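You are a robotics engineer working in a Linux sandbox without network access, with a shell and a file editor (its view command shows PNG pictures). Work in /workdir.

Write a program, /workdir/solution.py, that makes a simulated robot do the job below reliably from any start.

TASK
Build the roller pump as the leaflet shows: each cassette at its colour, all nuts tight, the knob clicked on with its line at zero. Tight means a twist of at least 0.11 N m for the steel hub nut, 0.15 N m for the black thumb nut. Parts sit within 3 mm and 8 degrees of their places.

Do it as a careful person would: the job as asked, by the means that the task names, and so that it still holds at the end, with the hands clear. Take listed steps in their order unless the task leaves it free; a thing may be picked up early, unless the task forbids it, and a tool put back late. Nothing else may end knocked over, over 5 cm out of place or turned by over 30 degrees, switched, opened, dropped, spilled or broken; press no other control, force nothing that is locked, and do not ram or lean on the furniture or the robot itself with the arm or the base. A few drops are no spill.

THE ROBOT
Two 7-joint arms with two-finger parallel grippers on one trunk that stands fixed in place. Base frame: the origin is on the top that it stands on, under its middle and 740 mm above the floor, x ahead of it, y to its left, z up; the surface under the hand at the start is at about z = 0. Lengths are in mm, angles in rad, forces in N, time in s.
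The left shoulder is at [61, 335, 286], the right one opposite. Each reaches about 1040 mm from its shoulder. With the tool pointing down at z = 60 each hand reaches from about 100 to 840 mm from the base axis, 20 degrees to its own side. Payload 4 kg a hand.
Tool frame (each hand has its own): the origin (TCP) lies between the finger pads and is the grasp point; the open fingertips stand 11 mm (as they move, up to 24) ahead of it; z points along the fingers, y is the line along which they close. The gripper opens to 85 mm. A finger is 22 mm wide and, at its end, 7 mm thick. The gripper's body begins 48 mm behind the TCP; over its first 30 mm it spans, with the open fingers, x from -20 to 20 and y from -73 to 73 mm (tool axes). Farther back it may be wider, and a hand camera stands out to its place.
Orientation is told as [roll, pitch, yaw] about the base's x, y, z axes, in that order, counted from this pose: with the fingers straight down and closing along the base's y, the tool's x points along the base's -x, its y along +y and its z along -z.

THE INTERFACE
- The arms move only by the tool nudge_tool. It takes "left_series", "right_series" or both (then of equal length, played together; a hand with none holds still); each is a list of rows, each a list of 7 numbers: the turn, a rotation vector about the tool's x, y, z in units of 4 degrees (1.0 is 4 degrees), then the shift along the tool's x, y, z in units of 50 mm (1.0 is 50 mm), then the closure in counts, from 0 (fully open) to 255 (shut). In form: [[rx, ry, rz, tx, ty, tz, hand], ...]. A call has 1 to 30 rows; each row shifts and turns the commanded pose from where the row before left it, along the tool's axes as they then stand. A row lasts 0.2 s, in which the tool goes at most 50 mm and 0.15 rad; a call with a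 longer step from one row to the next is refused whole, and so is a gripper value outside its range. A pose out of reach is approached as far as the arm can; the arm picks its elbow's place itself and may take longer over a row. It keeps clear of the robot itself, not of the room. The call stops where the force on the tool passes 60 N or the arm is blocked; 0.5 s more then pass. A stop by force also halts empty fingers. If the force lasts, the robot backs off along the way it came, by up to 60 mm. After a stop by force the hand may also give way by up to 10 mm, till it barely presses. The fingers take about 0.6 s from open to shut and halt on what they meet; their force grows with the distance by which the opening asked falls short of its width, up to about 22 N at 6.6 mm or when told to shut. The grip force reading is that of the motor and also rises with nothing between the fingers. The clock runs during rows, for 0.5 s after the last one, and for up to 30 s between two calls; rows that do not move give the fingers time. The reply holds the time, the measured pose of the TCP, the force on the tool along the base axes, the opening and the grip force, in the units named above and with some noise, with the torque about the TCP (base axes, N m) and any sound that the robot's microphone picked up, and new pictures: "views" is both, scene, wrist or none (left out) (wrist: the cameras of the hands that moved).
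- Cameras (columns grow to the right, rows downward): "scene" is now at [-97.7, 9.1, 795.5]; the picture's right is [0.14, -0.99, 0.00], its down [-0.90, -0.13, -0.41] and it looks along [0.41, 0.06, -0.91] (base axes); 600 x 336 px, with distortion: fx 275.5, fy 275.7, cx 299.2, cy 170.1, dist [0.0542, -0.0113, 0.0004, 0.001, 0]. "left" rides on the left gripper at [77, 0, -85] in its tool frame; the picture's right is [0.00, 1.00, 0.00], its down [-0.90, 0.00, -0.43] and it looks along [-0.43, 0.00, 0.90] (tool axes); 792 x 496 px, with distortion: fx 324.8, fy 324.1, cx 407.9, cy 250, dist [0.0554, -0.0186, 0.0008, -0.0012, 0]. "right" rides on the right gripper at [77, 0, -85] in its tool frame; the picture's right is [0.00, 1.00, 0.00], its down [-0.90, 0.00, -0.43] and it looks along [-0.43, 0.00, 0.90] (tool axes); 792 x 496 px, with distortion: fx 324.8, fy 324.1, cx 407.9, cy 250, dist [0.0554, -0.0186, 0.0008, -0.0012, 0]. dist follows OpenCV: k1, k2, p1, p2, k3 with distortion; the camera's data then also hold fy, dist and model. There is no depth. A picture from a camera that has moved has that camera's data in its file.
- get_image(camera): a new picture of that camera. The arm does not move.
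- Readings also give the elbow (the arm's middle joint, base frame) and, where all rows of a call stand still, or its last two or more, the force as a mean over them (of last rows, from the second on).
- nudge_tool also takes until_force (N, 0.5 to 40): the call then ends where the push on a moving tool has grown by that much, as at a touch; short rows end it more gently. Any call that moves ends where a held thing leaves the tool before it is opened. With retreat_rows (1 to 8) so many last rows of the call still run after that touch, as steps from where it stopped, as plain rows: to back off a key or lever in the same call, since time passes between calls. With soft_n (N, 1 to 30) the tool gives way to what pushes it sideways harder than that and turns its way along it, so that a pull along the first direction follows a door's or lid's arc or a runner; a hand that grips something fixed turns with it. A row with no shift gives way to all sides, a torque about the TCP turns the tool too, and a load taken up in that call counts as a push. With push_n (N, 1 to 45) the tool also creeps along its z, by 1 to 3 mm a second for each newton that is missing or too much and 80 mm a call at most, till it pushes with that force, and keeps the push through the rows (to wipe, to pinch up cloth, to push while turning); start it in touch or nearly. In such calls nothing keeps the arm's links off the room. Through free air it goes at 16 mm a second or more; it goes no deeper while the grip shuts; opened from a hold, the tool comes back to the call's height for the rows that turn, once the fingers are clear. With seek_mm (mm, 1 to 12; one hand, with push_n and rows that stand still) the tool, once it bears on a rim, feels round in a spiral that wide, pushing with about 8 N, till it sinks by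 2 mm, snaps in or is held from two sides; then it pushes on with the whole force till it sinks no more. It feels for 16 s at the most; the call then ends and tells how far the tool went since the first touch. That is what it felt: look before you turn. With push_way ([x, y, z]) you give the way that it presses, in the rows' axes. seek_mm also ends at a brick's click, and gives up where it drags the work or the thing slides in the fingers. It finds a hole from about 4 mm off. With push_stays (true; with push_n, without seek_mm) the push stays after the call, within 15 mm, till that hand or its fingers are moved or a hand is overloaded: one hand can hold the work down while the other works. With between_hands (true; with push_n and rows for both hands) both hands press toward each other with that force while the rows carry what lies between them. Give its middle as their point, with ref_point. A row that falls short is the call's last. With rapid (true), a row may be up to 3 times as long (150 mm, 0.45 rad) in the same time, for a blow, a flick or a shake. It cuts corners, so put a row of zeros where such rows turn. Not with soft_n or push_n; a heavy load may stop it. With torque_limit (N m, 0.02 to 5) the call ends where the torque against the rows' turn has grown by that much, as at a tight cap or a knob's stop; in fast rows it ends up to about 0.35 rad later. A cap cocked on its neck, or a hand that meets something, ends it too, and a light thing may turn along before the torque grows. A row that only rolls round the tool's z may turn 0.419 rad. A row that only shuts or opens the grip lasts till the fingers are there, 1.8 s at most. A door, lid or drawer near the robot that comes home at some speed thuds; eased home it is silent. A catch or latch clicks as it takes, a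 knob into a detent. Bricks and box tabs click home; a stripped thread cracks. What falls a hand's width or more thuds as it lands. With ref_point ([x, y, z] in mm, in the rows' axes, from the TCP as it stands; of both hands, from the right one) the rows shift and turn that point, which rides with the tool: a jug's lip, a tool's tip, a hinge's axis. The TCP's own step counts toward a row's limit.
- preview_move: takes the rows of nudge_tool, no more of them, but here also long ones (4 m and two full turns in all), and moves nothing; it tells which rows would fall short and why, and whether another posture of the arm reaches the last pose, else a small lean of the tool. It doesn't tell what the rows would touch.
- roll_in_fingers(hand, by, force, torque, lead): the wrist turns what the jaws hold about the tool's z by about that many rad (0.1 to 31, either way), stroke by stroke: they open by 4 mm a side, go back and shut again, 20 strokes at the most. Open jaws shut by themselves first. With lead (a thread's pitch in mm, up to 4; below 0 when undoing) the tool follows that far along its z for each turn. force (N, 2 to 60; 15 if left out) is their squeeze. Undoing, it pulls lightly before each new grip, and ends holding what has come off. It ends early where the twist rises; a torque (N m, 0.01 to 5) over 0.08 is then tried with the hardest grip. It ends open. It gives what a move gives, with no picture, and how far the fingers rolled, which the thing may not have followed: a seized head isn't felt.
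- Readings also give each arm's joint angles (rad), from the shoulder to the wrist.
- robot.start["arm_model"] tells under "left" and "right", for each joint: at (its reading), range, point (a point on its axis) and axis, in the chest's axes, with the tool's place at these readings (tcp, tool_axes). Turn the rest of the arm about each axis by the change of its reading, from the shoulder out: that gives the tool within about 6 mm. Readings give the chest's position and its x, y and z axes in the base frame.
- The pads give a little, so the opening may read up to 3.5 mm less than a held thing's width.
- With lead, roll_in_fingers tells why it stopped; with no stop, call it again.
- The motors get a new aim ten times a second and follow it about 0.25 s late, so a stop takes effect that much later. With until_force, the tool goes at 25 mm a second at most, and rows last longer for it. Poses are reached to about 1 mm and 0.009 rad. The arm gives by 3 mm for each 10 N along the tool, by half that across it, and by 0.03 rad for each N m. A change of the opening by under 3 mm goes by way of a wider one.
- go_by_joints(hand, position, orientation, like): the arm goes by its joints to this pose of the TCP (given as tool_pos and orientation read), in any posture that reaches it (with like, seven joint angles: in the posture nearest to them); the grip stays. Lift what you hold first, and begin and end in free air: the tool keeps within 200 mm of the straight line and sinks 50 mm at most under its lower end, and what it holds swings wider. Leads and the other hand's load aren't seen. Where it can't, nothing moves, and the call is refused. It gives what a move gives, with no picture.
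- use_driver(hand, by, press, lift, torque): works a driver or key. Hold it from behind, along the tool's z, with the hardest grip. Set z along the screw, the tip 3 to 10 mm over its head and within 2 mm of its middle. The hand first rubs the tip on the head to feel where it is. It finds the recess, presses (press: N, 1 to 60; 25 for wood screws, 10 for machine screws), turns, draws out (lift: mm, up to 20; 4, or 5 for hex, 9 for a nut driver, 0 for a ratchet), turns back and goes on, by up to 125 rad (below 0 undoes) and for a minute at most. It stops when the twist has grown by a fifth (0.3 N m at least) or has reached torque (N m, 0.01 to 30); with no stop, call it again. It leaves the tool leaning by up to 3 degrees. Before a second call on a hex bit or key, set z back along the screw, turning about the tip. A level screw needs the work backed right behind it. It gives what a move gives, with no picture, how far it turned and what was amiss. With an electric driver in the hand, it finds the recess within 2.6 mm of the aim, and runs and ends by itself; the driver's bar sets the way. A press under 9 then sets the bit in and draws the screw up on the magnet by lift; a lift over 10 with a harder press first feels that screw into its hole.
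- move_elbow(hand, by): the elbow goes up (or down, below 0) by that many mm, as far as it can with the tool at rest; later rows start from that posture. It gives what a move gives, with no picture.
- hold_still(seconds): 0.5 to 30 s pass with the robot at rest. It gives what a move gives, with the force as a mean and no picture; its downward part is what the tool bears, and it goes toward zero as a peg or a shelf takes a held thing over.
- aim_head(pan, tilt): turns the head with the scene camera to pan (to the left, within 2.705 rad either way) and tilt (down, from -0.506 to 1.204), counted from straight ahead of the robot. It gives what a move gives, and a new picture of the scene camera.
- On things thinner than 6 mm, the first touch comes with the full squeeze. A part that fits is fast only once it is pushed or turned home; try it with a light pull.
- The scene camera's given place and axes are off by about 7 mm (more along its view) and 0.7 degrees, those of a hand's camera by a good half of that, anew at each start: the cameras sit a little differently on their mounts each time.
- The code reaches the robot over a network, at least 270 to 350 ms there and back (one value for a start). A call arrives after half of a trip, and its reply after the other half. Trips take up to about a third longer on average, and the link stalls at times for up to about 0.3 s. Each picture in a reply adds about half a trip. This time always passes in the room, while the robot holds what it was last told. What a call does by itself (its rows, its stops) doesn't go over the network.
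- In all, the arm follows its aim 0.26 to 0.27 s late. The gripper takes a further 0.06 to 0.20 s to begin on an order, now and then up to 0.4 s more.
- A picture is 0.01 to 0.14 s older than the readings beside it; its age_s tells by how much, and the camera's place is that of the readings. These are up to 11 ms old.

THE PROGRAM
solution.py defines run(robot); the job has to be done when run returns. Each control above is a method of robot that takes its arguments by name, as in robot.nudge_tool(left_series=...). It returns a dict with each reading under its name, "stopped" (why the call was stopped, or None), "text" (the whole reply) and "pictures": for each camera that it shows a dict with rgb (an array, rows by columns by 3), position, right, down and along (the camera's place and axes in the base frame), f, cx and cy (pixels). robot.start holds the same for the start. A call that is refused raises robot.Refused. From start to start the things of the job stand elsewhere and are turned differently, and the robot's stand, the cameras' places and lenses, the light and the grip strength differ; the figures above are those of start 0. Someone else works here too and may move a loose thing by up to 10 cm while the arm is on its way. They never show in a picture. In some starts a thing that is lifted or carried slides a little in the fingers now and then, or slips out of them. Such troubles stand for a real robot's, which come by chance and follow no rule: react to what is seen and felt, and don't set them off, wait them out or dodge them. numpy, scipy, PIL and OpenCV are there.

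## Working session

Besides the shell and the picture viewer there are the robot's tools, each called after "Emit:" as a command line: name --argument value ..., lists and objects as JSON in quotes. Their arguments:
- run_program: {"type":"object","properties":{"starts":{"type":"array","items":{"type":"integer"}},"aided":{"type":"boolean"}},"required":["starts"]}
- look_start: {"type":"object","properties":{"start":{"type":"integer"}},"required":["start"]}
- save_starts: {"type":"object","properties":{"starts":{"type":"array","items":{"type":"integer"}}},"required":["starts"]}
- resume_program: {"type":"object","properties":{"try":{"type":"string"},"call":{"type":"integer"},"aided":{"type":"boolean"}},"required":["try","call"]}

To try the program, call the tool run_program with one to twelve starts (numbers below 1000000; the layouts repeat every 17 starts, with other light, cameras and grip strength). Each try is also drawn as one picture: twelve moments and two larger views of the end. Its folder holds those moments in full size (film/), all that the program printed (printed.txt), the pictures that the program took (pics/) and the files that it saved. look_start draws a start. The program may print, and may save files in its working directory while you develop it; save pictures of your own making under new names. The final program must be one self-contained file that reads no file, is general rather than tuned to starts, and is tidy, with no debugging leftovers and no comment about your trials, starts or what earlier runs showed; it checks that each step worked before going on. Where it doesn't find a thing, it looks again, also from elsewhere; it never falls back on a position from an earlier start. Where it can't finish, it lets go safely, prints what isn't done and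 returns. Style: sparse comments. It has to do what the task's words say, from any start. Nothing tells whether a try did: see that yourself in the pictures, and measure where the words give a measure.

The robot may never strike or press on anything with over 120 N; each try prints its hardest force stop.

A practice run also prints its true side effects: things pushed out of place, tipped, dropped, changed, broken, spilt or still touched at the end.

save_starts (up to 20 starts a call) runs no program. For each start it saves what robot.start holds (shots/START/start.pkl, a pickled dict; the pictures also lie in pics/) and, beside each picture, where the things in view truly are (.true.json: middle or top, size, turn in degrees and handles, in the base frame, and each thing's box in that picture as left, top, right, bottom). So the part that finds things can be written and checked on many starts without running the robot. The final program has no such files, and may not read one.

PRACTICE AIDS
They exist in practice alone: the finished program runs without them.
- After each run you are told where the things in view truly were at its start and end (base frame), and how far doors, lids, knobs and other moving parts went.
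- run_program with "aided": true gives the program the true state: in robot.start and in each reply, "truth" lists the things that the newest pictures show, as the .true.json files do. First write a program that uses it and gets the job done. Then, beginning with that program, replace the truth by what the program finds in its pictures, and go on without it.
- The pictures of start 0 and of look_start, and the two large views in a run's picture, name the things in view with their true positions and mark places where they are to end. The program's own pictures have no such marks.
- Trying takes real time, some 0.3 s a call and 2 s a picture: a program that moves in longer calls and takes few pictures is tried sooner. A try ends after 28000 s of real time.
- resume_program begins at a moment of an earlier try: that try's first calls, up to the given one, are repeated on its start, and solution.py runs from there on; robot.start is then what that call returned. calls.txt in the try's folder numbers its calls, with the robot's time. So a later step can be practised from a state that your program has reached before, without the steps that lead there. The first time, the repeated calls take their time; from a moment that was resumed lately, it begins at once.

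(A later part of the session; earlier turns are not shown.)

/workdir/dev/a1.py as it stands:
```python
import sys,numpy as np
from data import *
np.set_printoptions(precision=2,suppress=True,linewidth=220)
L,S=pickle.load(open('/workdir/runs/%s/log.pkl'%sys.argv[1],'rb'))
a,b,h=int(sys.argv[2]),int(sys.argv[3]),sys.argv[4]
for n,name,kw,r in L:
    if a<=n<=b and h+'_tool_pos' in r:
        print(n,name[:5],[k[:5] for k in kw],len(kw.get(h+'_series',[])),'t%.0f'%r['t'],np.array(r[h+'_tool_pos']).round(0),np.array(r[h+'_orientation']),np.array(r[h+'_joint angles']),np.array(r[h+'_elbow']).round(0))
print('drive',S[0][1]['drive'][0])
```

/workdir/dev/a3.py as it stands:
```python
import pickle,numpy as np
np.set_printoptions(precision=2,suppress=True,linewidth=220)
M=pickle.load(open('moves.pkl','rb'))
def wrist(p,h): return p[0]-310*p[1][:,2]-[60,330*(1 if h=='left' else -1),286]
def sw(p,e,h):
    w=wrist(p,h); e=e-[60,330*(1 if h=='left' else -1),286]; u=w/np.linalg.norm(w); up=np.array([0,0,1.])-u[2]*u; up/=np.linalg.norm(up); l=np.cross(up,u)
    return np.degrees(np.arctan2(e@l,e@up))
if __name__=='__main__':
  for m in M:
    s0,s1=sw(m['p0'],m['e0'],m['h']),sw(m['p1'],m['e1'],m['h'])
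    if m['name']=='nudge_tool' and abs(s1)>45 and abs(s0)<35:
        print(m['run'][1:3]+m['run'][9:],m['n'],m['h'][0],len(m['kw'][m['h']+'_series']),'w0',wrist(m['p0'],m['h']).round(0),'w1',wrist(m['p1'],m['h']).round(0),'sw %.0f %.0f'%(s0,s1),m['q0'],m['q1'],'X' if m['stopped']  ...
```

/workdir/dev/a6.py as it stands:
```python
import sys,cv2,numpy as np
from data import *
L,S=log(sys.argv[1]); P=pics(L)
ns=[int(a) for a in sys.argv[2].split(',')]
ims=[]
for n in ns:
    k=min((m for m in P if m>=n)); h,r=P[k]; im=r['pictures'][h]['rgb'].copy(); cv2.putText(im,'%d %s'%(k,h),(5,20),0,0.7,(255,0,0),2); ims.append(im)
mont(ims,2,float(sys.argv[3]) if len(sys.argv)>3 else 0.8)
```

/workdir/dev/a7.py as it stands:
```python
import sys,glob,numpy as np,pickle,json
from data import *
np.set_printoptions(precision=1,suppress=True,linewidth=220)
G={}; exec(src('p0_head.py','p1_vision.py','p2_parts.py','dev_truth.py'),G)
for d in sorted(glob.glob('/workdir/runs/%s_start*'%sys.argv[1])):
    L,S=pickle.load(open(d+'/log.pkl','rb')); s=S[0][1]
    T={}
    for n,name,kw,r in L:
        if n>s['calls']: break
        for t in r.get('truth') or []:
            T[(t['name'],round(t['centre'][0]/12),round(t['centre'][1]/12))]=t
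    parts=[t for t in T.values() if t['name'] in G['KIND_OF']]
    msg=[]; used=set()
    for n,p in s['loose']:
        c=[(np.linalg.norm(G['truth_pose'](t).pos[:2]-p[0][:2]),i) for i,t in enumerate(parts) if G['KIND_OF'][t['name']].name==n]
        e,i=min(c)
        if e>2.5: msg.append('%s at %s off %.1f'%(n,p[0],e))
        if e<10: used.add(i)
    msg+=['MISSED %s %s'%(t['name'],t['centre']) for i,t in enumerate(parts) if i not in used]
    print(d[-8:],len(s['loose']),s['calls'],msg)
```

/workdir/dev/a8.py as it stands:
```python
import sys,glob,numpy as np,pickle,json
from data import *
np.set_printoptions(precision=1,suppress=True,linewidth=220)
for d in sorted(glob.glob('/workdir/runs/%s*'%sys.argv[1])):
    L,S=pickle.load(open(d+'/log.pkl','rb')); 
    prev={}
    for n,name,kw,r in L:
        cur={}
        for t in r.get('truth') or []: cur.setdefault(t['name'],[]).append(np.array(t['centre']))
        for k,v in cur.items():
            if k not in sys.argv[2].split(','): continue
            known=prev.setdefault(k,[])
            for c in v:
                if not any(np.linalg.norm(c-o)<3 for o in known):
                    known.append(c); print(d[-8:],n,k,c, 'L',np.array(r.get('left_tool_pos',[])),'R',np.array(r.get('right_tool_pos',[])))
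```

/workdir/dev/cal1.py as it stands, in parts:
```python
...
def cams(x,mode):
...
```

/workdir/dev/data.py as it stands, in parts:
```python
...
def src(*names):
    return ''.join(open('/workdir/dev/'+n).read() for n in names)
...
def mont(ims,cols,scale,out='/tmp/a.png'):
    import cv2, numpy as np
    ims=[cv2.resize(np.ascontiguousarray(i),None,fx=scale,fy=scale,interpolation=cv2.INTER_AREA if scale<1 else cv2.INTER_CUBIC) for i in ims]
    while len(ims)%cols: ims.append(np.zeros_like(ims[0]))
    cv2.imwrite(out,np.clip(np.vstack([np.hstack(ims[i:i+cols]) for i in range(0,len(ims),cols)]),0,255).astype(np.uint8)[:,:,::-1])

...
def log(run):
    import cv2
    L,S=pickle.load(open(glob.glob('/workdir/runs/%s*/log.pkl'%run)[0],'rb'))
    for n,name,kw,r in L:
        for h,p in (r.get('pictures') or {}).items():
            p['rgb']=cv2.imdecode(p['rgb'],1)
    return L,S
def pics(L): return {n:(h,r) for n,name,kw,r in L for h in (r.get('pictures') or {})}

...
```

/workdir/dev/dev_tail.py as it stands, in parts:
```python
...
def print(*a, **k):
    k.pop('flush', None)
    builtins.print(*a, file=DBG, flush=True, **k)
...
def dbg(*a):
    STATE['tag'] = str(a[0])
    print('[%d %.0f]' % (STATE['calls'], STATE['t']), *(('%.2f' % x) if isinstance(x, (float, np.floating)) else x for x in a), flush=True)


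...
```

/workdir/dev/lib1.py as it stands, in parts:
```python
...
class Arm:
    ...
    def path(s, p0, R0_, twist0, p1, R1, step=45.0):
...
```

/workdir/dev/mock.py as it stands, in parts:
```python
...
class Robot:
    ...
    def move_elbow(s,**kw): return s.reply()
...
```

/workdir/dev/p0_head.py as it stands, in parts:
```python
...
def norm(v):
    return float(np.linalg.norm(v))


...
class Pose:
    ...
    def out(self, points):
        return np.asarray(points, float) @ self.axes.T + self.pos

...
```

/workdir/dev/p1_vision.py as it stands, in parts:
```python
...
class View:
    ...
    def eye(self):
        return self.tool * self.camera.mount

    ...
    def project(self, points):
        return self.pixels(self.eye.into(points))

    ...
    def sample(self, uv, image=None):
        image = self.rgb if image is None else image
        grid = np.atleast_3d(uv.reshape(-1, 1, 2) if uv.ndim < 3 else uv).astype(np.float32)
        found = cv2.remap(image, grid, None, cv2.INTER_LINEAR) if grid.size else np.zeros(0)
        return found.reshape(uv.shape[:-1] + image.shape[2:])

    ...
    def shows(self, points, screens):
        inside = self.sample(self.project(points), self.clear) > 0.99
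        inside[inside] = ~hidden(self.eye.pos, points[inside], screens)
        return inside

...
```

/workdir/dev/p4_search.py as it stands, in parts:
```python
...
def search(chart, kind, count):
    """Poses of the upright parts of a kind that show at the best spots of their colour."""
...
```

```bash
cd /workdir/runs; for s in 1 2 4 6 7 8 9 10 12 13 14 16; do cat 013_start$s/printed.txt; done; grep -h "Trying again\|No look\|trouble in" 013*/dbg.txt | cut -c1-70 | sed 's/stopped in row.*//' | sort | uniq -c | sort -rn; python - <<'E'
import re,glob
for d in sorted(glob.glob('013_start*')):
    t=open(d+'/dbg.txt').read().split('\n'); out=[]
    for i,l in enumerate(t):
        m=re.search(r'\] (DROPPED|pick|inspected) (\w+(?: nut| cassette)?) ?(\d)?',l)
        if m:
            if m[1]=='DROPPED': out.append('\n  '+m[2]+':')
            elif m[1]=='inspected': out.append(('i%s'%m[3])+('' if 'True' in l else '-')+'/'+(re.search(r'\], (\d+)\)',t[i+1]) or [0,'?'])[1])
    print(d,' '.join(out).replace('\n  ',' | '))
E
```

```text
['roller 270s', 'hub nut 83s', 'knob 13s', 'plate 74s']
['roller 13s', 'hub nut 85s', 'knob 17s', 'thumb nut 102s', 'rotor 26s', 'guard STUCK too many tries']
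['hub nut STUCK too many tries']
['rotor 25s', 'guard STUCK too many tries']
['rotor 30s', 'blue cassette 21s', 'guard STUCK rounds']
['thumb nut 88s', 'rotor 28s', 'blue cassette 315s']
['thumb nut 137s', 'rotor 25s', 'guard 22s', 'roller STUCK not found']
['hub nut 48s', 'knob 20s', 'plate 71s', 'thumb nut 144s', 'rotor 21s']
['rotor 12s', 'guard 21s', 'roller 13s', 'hub nut 13s', 'knob STUCK too many tries']
['roller STUCK too many tries']
['guard 21s', 'roller 16s', 'hub nut 91s', 'knob 13s', 'plate 15s', 'thumb nut 17s', 'rotor 88s']
['rotor 23s', 'guard 55s', 'roller 13s', 'hub nut 78s', 'knob 69s', 'plate 345s']
     16 Trying again: the left hand was stopped: 
     16 Trying again: no hand can
     14 No look from there: no free way for the right hand
      7 Trying again: the right hand was stopped: 
      5 Trying again: the hub nut was not gripped
      2 Trying again: the hub nut does not lie as it seemed to
      2 Trying again: the fingers met something at the thumb nut
      1 [98 273] trouble in setup the left hand was stopped: 
      1 [87 221] trouble in setup the left hand was stopped: 
      1 [76 198] trouble in setup the knob is not where it was
      1 [44 131] trouble in setup the left hand was stopped: 
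      1 [44 128] trouble in setup the left hand was stopped: 
      1 [38 121] trouble in setup the rotor is not where it was
      1 [218 540] trouble in setup the left hand was stopped: 
      1 [158 414] trouble in setup the roller is not where it was
      1 [139 363] trouble in setup the left hand was stopped: 
      1 [107 256] trouble in setup the left hand was stopped: 
      1 Trying again: the roller is not where it was
      1 Trying again: the left hand fell short of its aim
      1 Trying again: the hub nut is not where it was
      1 No look from there: the right hand fell short of its aim
      1 No look from there: no free way for the left hand
013_start1  | roller: i1/90 i1/90 i1-/0 i1-/0 i0/0  | hub nut: i3/180 i0-/0 i0/0  | plate: i1/180 i0-/0 i0/0
013_start10  | hub nut: i0/0 i0/0  | plate: i1/180 i0/0  | thumb nut: i3/180 i2/90 i0/0  | rotor: i0/0
013_start12  | guard: i0/0  | knob: i2/180 i2/180
013_start13  | roller: i1/90 i1/90 i1/90
013_start14  | guard: i0/0  | roller: i0/0  | hub nut: i0-/90 i2/90 i0/0  | plate: i0/0  | thumb nut: i0/0  | rotor: i2/116 i0/0
013_start16 i0/0  | guard: i0/10  | hub nut: i1/42 i0/0  | knob: i1/90 i0/0  | plate: i1/180 i1/180 i1/180 i1/180 i1/? i1/180 i0/0
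013_start2  | hub nut: i3/180 i1-/0 i0/0  | knob: i0/0  | thumb nut: i2/90 i1/42 i0/0  | rotor: i0/0  | guard: i0/20
013_start4  | hub nut: i3/0 i3/0
013_start6  | rotor: i0/0  | guard: i0/17
013_start7  | rotor: i0/0  | blue cassette: i0/0  | guard: i0/20
013_start8  | thumb nut: i2/90 i0/0  | rotor: i0/0  | blue cassette: i2/180 i1/90 i1/90 i1/90 i1/90 i0/0
013_start9  | thumb nut: i3/180 i2/90 i0/0  | rotor: i0/0  | guard: i0/0 i1-/0 i1-/0 i1-/0 i1-/0 i1-/0 i1-/0 i0-/0
```

```bash
cd /workdir/dev; cat > a9.py <<'E'
import sys,glob,numpy as np,pickle,cv2
from data import *
np.set_printoptions(precision=1,suppress=True,linewidth=220)
G={'dbg':lambda *a:None}; exec(src('p0_head.py','p1_vision.py','p2_parts.py','p3_arm.py','p4_search.py','p5_plan.py'),G)
def survey_views(run,count=7):
    L,S=log(run); cams={h:G['Camera']() for h in('left','right')}
    V=[G['View'](r,h,cams[h]) for n,(h,r) in pics(L).items()][:count]
    return V,S[0][1]
if __name__=='__main__':
  ims=[]
  for s in (1,2,7,8,13,16):
    V,snap=survey_views('013_start%d/..//013_start%d'%(s,s))
    d=snap['drive'][0]
    grid=G['level_grid']((400,d[1]),(500,900),5.0)
    free=np.zeros(grid.shape[:2]); seen=free.copy()
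    for v in V:
        sh=v.shows(grid,[])&(np.linalg.norm(grid-v.eye.pos,axis=-1)<900)
        t=G['likeness'](v.sample(v.project(grid),v.tint),0,[0.5,0.04,0.04])
        free=np.maximum(free,cv2.blur(t,(3,3))*sh); seen=np.maximum(seen,sh)
    im=np.dstack([free*255,free*255,np.maximum(free,0.4*seen)*255])
    i=int((d[0]+440+100)/5); im[i]=(255,0,0); im[:,int((900+780)/5)]=(255,0,0); im[:,int((900+700)/5)]=(0,255,0);im[:,int((900-700)/5)]=(0,255,0)
    ims.append(im[::-1,::-1])
  mont(ims,2,1.7)
E
python a9.py; python - <<'E'
import pickle,numpy as np
import sys; sys.path.insert(0,'/workdir/dev')
import os; os.chdir('/workdir/dev')
from a3 import *
def off(p,e,h):
    w=wrist(p,h); e=e-[60,330*(1 if h=='left' else -1),286]; u=w[:2]/np.linalg.norm(w[:2]); return u[0]*e[1]-u[1]*e[0]
X=np.array([(off(m['p0'],m['e0'],m['h']),off(m['p1'],m['e1'],m['h']),m['dt'],np.linalg.norm(m['p1'][0]-m['p0'][0])) for m in M if m['name']=='move_elbow' and m['run'].startswith('013')])
print(len(X)); print(X[::4].round(1).T)
E
```

```text
85
[[-115.   266.4 -115.1 -203.2  275.   176.5 -143.9  183.5  155.5  117.8 -246.3 -175.9  170.  -127.2 -193.3 -133.   282.  -275.9 -145.9  248.4  139.8 -176.5]
 [ -74.6  187.7  -23.8  -57.   196.2    4.7  -76.2   68.7   29.1    3.3 -144.2  -54.7   64.5  -46.3  -86.   -22.4  199.9 -198.   -72.5  160.9   67.3 -172.4]
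 [   1.8    2.5    2.2    2.7    2.8    2.7    2.     2.4    2.2    2.     2.3    2.7    2.2    1.7    2.2    2.4    2.5    4.8    2.     2.2    2.     1.3]
 [   0.3    0.9    0.4    1.1    0.4    0.4    0.5    0.4    0.2    0.5    0.5    0.3    0.4    0.1    0.7    0.5    0.2    0.3    0.4    0.7    0.9    0.6]]
```

View /tmp/a.png

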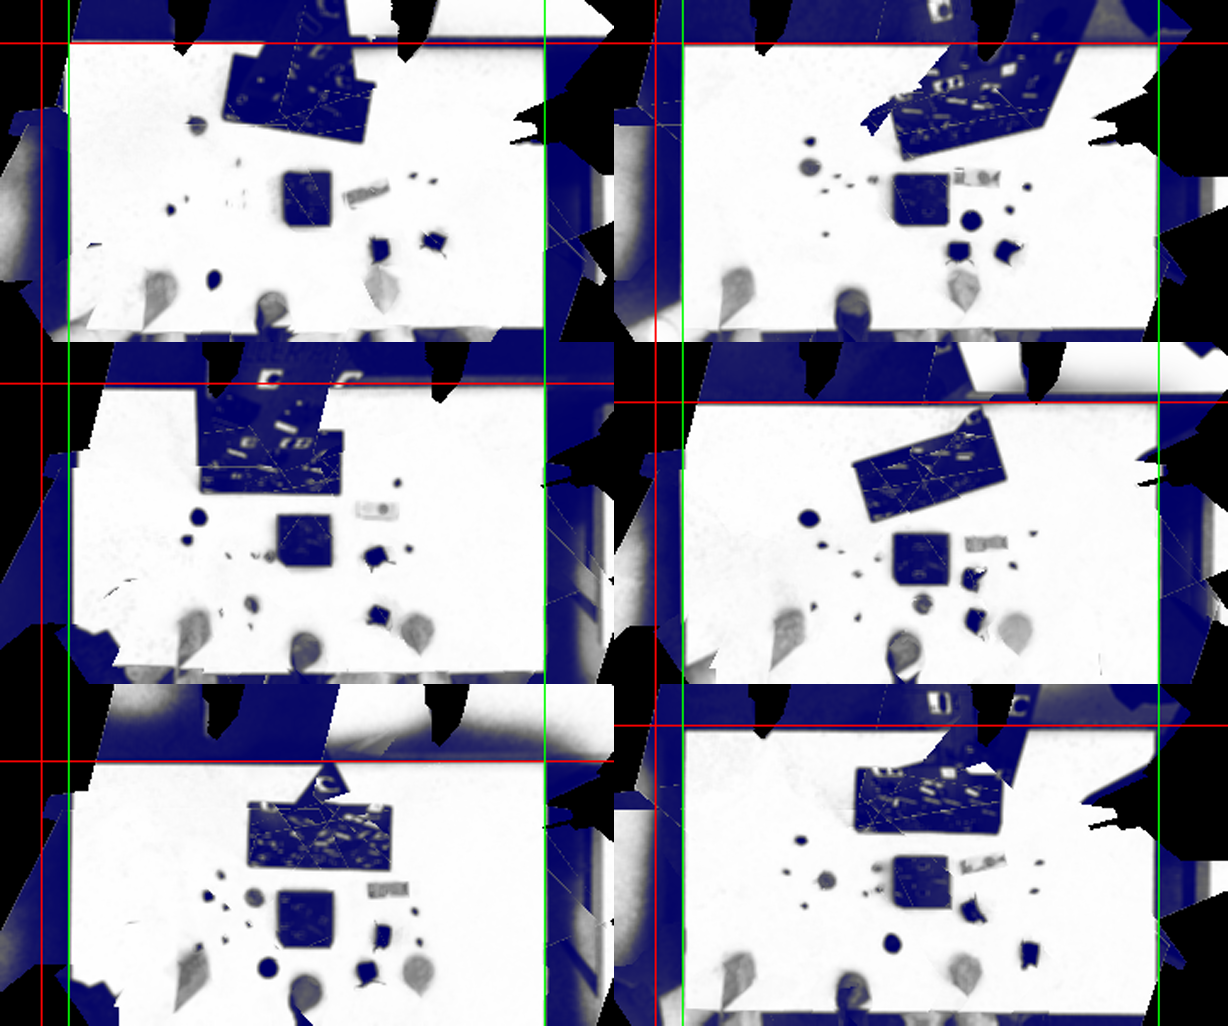

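```bash
cd /workdir/dev; cat > a10.py <<'E'
from a3 import *
def off(p,e,h):
    w=wrist(p,h); e=e-[60,330*(1 if h=='left' else -1),286]; u=w[:2]/np.linalg.norm(w[:2]); return u[0]*e[1]-u[1]*e[0]
if __name__=='__main__':
  C=[m for m in M if m['name']=='move_elbow' and m['run'].startswith('013')]
  for m in C[::2]:
    print(m['run'][9:],m['n'],'off %.0f %.0f sw %.0f %.0f dz %.0f dt %.1f'%(off(m['p0'],m['e0'],m['h']),off(m['p1'],m['e1'],m['h']),sw(m['p0'],m['e0'],m['h']),sw(m['p1'],m['e1'],m['h']),m['e1'][2]-m['e0'][2],m['dt']),m['q0'],m['q1']-m['q0'],'%.2f'%np.linalg.norm(m['q1']-m['q0']))
E
python a10.py
```

```text
1 3 off -115 -75 sw -28 -18 dz 12 dt 1.8 [ 0.95  0.42  1.16  1.54 -0.38  1.44 -2.22] [-0.17 -0.08 -0.31 -0.    0.13 -0.05 -0.14] 0.42
1 43 off 187 68 sw 41 14 dz 60 dt 2.0 [-0.67  1.26 -0.7   1.87 -0.6   0.96  2.53] [ 0.31 -0.16  0.47  0.01 -0.36  0.31  0.34] 0.82
1 168 off 266 188 sw 68 40 dz 109 dt 2.5 [-0.83  1.58 -1.03  1.92 -0.05  0.7   2.09] [ 0.21 -0.25  0.37  0.01 -0.62  0.16  0.58] 1.00
1 200 off -159 -45 sw -34 -9 dz 40 dt 2.4 [ 0.93  0.72  0.99  1.87 -0.73  0.96 -0.64] [-0.4  -0.17 -0.65 -0.01  0.48 -0.19 -0.45] 1.04
1 265 off -115 -24 sw -26 -5 dz 21 dt 2.2 [ 0.54  0.72  0.72  1.66 -0.56  0.97  0.39] [-0.33 -0.08 -0.54 -0.01  0.42 -0.11 -0.36] 0.85
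10 45 off 124 43 sw 26 9 dz 24 dt 1.7 [ 1.79  1.22  0.49  1.84  0.84  1.05 -2.75] [-0.22 -0.06 -0.31 -0.01  0.21  0.22 -0.18] 0.52
10 88 off -203 -57 sw -42 -11 dz 68 dt 2.7 [ 2.24  0.66  1.39  2.16 -0.79  1.   -0.69] [-0.5  -0.31 -0.83 -0.02  0.51 -0.28 -0.59] 1.31
10 128 off -186 -44 sw -42 -9 dz 64 dt 2.6 [ 0.56  0.81 -1.04  1.8   0.82  1.03 -0.89] [ 0.46 -0.25  0.79  0.02 -0.63 -0.25  0.56] 1.29
10 146 off 275 196 sw 61 39 dz 85 dt 2.8 [ 1.02  1.47  0.99  2.46  0.13  0.38 -2.22] [-0.21 -0.21 -0.31 -0.01  0.7   0.19 -0.79] 1.16
10 155 off 124 75 sw 23 14 dz 12 dt 1.7 [-0.08  0.41  1.08  2.37 -0.61  0.67  0.58] [-0.2  -0.09 -0.3  -0.    0.18 -0.08 -0.23] 0.48
10 194 off 177 5 sw 35 1 dz 62 dt 2.7 [ 0.85  0.95  0.81  2.28  0.17  0.71 -2.31] [-0.53 -0.17 -0.75 -0.02  0.56  0.27 -0.71] 1.33
12 25 off -173 -42 sw -35 -8 dz 50 dt 2.6 [ 0.    0.59 -1.15  2.04  0.67  0.95  1.12] [ 0.52 -0.25  0.79  0.01 -0.51 -0.17  0.53] 1.23
14 24 off -144 -76 sw -29 -15 dz 24 dt 2.0 [ 0.06  0.52 -1.03  2.04  0.57  0.91  1.22] [ 0.27 -0.14  0.43  0.   -0.28 -0.1   0.29] 0.67
14 90 off -265 -195 sw -66 -42 dz 98 dt 2.5 [ 1.75  1.52  1.08  1.98  0.2   0.55 -2.11] [-0.2  -0.23 -0.35 -0.01  0.63  0.2  -0.59] 1.00
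14 127 off 183 69 sw 45 15 dz 66 dt 2.4 [-0.45  0.89 -1.04  1.63  0.83  1.13  1.29] [ 0.33 -0.23  0.65  0.01 -0.53 -0.23  0.42] 1.05
14 182 off 215 51 sw 48 10 dz 90 dt 2.5 [ 1.18  1.3   0.86  1.95  0.34  0.94 -2.34] [-0.43 -0.22 -0.65 -0.01  0.51  0.35 -0.57] 1.16
14 227 off 156 29 sw 36 6 dz 48 dt 2.2 [-0.72  1.12 -0.67  1.67 -0.42  1.1   2.33] [ 0.33 -0.14  0.57  0.01 -0.4   0.25  0.36] 0.90
16 13 off -156 -65 sw -39 -15 dz 36 dt 2.4 [-1.01  0.51 -1.32  1.55  0.5   1.46  2.12] [ 0.32 -0.22  0.63  0.01 -0.31 -0.1   0.31] 0.87
16 121 off 118 3 sw 25 1 dz 26 dt 2.0 [ 1.77  1.18  0.48  1.86  0.87  1.07 -2.74] [-0.3  -0.06 -0.44 -0.01  0.26  0.32 -0.22] 0.71
16 136 off 124 38 sw 36 10 dz 38 dt 2.2 [ 0.17  0.98 -0.74  1.26  0.17  1.24  1.87] [ 0.24 -0.11  0.53  0.01 -0.43  0.02  0.31] 0.80
16 169 off -246 -144 sw -58 -29 dz 99 dt 2.3 [ 1.79  1.37  1.03  1.98  0.37  0.69 -2.22] [-0.26 -0.24 -0.45 -0.01  0.53  0.28 -0.51] 0.97
16 216 off 307 292 sw 77 69 dz 42 dt 2.9 [-0.3   1.63 -1.17  2.28 -0.37  0.07  2.27] [ 0.04 -0.1   0.09  0.   -0.83  0.11  0.81] 1.18
16 373 off -176 -55 sw -53 -14 dz 71 dt 2.7 [ 1.04  0.81  1.34  1.37 -0.78  1.54  0.61] [-0.36 -0.26 -0.85 -0.02  0.53 -0.24 -0.41] 1.19
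2 23 off -130 -29 sw -26 -6 dz 25 dt 2.5 [-0.23  0.48 -0.97  2.05  0.52  0.88 -0.24] [ 0.54 -0.17  0.74  0.02 -0.42 -0.1   0.44] 1.12
2 104 off 170 65 sw 35 13 dz 47 dt 2.2 [ 0.41  0.71 -0.98  1.94  0.77  0.91  0.83] [ 0.35 -0.19  0.57  0.01 -0.46 -0.18  0.43] 0.96
2 127 off -169 -62 sw -42 -14 dz 54 dt 2.2 [ 0.86  0.85  1.04  1.63 -0.79  1.14 -1.2 ] [-0.32 -0.18 -0.6  -0.01  0.46 -0.21 -0.37] 0.94
2 164 off -127 -46 sw -27 -9 dz 27 dt 1.7 [-1.95  1.09 -0.48  1.87 -0.58  1.15  2.62] [ 0.22 -0.07  0.33  0.01 -0.2   0.17  0.22] 0.53
4 24 off -182 -40 sw -36 -7 dz 43 dt 2.8 [-0.19  0.53 -1.35  2.23  0.67  0.91  1.02] [ 0.58 -0.32  0.87  0.01 -0.53 -0.18  0.61] 1.37
6 25 off -193 -86 sw -38 -16 dz 47 dt 2.2 [-0.21  0.56 -1.39  2.23  0.72  0.93  0.97] [ 0.27 -0.27  0.5   0.   -0.37 -0.18  0.44] 0.87
6 47 off 215 60 sw 44 11 dz 78 dt 2.3 [ 1.79  1.33  0.77  2.16 -0.22 -1.32 -0.8 ] [-0.4  -0.19 -0.54 -0.01  0.02 -0.12  0.56] 0.90
7 50 off -133 -22 sw -32 -5 dz 38 dt 2.4 [ 0.98  0.76 -0.77  1.59  0.59  1.04  1.23] [ 0.39 -0.14  0.68  0.02 -0.52 -0.12  0.43] 1.06
8 24 off -177 -66 sw -36 -13 dz 47 dt 2.3 [ 0.17  0.61 -1.18  2.03  0.7   0.97  1.09] [ 0.4  -0.24  0.65  0.01 -0.44 -0.18  0.46] 1.04
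8 45 off 282 200 sw 66 41 dz 103 dt 2.5 [ 1.63  1.46  1.1   2.25 -0.02  0.65 -1.99] [-0.21 -0.25 -0.35 -0.01  0.57  0.12 -0.66] 1.00
8 115 off 219 25 sw 44 5 dz 74 dt 3.3 [ 0.28  0.64  1.54  2.33 -0.82  0.96 -0.82] [-0.73 -0.4  -1.16 -0.02  0.66 -0.35 -0.84] 1.82
8 149 off -276 -198 sw -63 -40 dz 97 dt 4.8 [ 1.43  1.3   1.2   2.23 -0.28  0.07 -1.31] [-0.18 -0.25 -0.34 -0.01  1.73  0.31 -1.68] 2.48
8 242 off -301 -250 sw -74 -54 dz 91 dt 3.5 [ 1.47  1.49  1.26  2.34  0.07 -0.2  -1.74] [-0.12 -0.22 -0.25 -0.   -1.05 -0.18  1.1 ] 1.57
9 21 off -146 -72 sw -29 -14 dz 24 dt 2.0 [-0.26  0.52 -1.03  2.04  0.58  0.9  -0.29] [ 0.29 -0.15  0.44  0.01 -0.29 -0.1   0.3 ] 0.69
9 45 off -268 -183 sw -63 -37 dz 97 dt 2.4 [-2.24  1.55 -0.94  2.08 -0.08  0.64  2.21] [ 0.23 -0.24  0.36  0.01 -0.61  0.17  0.62] 1.01
9 69 off 248 161 sw 62 35 dz 102 dt 2.2 [ 0.94  1.27  1.2   1.89 -0.31  1.06 -1.76] [-0.21 -0.26 -0.45 -0.01  0.47 -0.04 -0.51] 0.89
9 110 off 144 71 sw 28 13 dz 28 dt 1.9 [ 0.04  0.53  1.06  2.16 -0.66  0.81 -1.18] [-0.28 -0.13 -0.43 -0.01  0.28 -0.12 -0.31] 0.68
9 155 off 140 67 sw 28 13 dz 24 dt 2.0 [ 0.47  0.53  1.02  2.15 -0.65  0.8  -0.6 ] [-0.29 -0.12 -0.43 -0.01  0.28 -0.12 -0.31] 0.68
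9 228 off -141 -112 sw -32 -25 dz 14 dt 1.6 [-0.85  0.83 -0.76  1.66 -2.86 -0.75  1.15] [ 0.08 -0.06  0.16  0.   -0.19  0.02  0.16] 0.31
9 239 off -177 -172 sw -71 -68 dz 5 dt 1.3 [-0.59  0.8  -1.64  1.06 -2.25 -1.96  3.03] [-0.   -0.02  0.05 -0.   -0.04  0.02  0.03] 0.07
```

```bash
cd /workdir/dev; cat t_id.py t_sus.py t_plan.py | cut -c1-260; cat build.sh
```

```text
from data import *
exec(src('p0_head.py','p1_vision.py','p2_parts.py','p3_arm.py','p4_search.py','dev_truth.py'))
np.set_printoptions(precision=1,suppress=True,linewidth=200)
def dbg(*a): pass
import time
BY={k.name:k for k in KINDS}
cases=pickle.load(open('cases.pkl','rb'))
ims=[]
for i,c in enumerate(cases):
    if c['kind']!='guard': continue
    vs=case_views(c,globals()); t=c['truth']; t0=time.time()
    for views in (vs[:1],vs[1:]):
      if not views: continue
      for off in ((3,-2),(-8,6)):
        spot=np.array([t['centre'][0]+off[0],t['centre'][1]+off[1],0.]); t0=time.time()
        p,e=identify(views,GUARD,spot,[],14)
        print(i,len(views),t['tilt'],'%.2f'%e,p.pose.out([0,0,3])-t['centre'],np.degrees(np.arccos(p.pose.axes[2,2])).round(1),'low %.1f'%p.pose.out(GUARD.body)[:,2].min(),'%.1fs'%(time.time()-t0))
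    v=views[-1] if views else vs[0]; im,M=crop(v,t['centre'],90,320); im=np.ascontiguousarray(im.clip(0,255).astype(np.uint8))
    for u in v.project(p.pose.out(p.kind.solid(p.pose.into(v.eye.pos))[::2,:3])): im[tuple(np.clip(np.round(M@[*u,1]),0,319).astype(int)[::-1])]=(255,255,0)
    ims.append(im)
mont(ims,4,1)
from data import *
exec(src('p0_head.py','p1_vision.py','p2_parts.py','p3_arm.py','p4_search.py','p5_plan.py','dev_truth.py'))
np.set_printoptions(precision=1,suppress=True,linewidth=200)
def dbg(*a): pass
import time, multiprocessing as mp
cv2.setNumThreads(1)
BY={k.name:k for k in KINDS}
cases=pickle.load(open('cases.pkl','rb'))
class R: start=pickle.load(open('/workdir/shots/0/start.pkl','rb'))
def bench_of(c):
    b=Bench([Arm(R,'left'),Arm(R,'right')]); s=c['snap']; up=lambda p:Pose(*p)
    b.drive,b.leaflet,b.rest=up(s['drive']),up(s['leaflet']),up(s['rest'])
    for h,r in c['views'][:1]:
        for t in r['truth']:
            if t['name'] in KIND_OF and norm(np.subtract(t['centre'],c['truth']['centre']))>3: b.loose.append(Part(KIND_OF[t['name']],truth_pose(t)))
    b.missing=lambda:[BY[c['kind']]]
    return b
def one(i):
    c=cases[i]; t=c['truth']; vs=case_views(c,globals()); b=bench_of(c); t0=time.time()
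    deck=t['centre'][2]>55
    out=b.suspects(vs[1:] if deck and len(vs)>1 else vs[:1],deck)
    d=[norm(p.pose.pos[:2]-t['centre'][:2])<(22 if 'cass' in c['kind'] else 9) for e,p in out]
    true=max([e for (e,p),k in zip(out,d) if k],default=-1); false=max([e for (e,p),k in zip(out,d) if not k],default=0)
    shown=vs[0].shows(np.array([t['centre']],float),b.screens())[0]
    return i,c['kind'],t['tilt'],deck,shown,round(norm(vs[0].eye.pos-t['centre'])),round(true,2),round(false,2),round(time.time()-t0,1)
if __name__=='__main__':
    import os; print(os.cpu_count())
    with mp.Pool(4) as P: res=P.map(one,range(len(cases)))
    for k in BY:
        rs=[r for r in res if r[1]==k]
        print(k,'| true',' '.join('%s%.2f%s'%('D' if r[3] else '',r[6],'' if r[4] else 'h')+('(%d)'%r[2] if r[2]>3 else '') for r in sorted(rs,key=lambda r:r[6])),'| false',sorted(float(r[7]) for r in rs)[-4:],'cpu',max(r[8] for r in rs))
    print([r for r in res if r[6]<0.2 and r[4]])
from data import *
import json,time
exec(src('p0_head.py','p1_vision.py','p2_parts.py','p3_arm.py','p5_plan.py','dev_truth.py'))
def layout(i):
    if i in STARTS:
        D=load('../runs/007_start%d'%i); return D[1],D[2]
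    T={}
    for c in ('scene','left','right'):
        for t in json.load(open(f'../shots/{i}/pics/000_{c}.true.json'))['things']: T[(t['name'],tuple(t['centre']))]=t
    return list(T.values()),pickle.load(open(f'../shots/{i}/start.pkl','rb'))
if __name__=='__main__':
  L={}
  for i in range(17):
    T,s=layout(i); L[i]=T
    class R: start=s
    arms=[Arm(R,'left'),Arm(R,'right')]
    b=Bench(arms); fill_from_truth(b,T); out=[]; t0=time.time()
    for seat in b.seats:
        c=[(b.plans(p,seat),p) for p in b.loose if p.kind is seat.kind]
        if not c: out.append('MISSING'); continue
        pl,p=max(c,key=lambda c:c[0][0][0] if c[0] else -99)
        if pl: out.append('%s%.0f'%(pl[0][1].name[0].upper(),pl[0][0]))
        else:
            g=b.grasps(p,p.kind.grips,[0.0,*LEANS])
            d=[]
            for a in arms:
                ga=[w for w in g if w[1] is a]
                if ga:
                    w=max(ga,key=lambda w:w[0]-8*norm(yaw_and_lean(w[3].axes)[1])); d.append('%s n%d room%.0f lean%.0f w%d'%(a.name[0],len(ga),w[0],np.degrees(norm(yaw_and_lean(w[3].axes)[1])),w[2].width))
            out.append('[%s %s %s]'%(p.kind.name,p.pose.pos[:2].round(),d))
        b.loose.remove(p); seat.filled=True
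    print(i,' '.join(out),'%.1fs'%(time.time()-t0),flush=True)
  pickle.dump(L,open('layouts.pkl','wb'))
#!/bin/bash
# build.sh experiment.py  -> dev solution
cd /workdir/dev
cat $(ls p[0-9]_*.py) dev_truth.py dev_tail.py $1 > ../solution.py
python -m pyflakes ../solution.py 2>/dev/null; python -c "import ast;ast.parse(open('/workdir/solution.py').read())"
```

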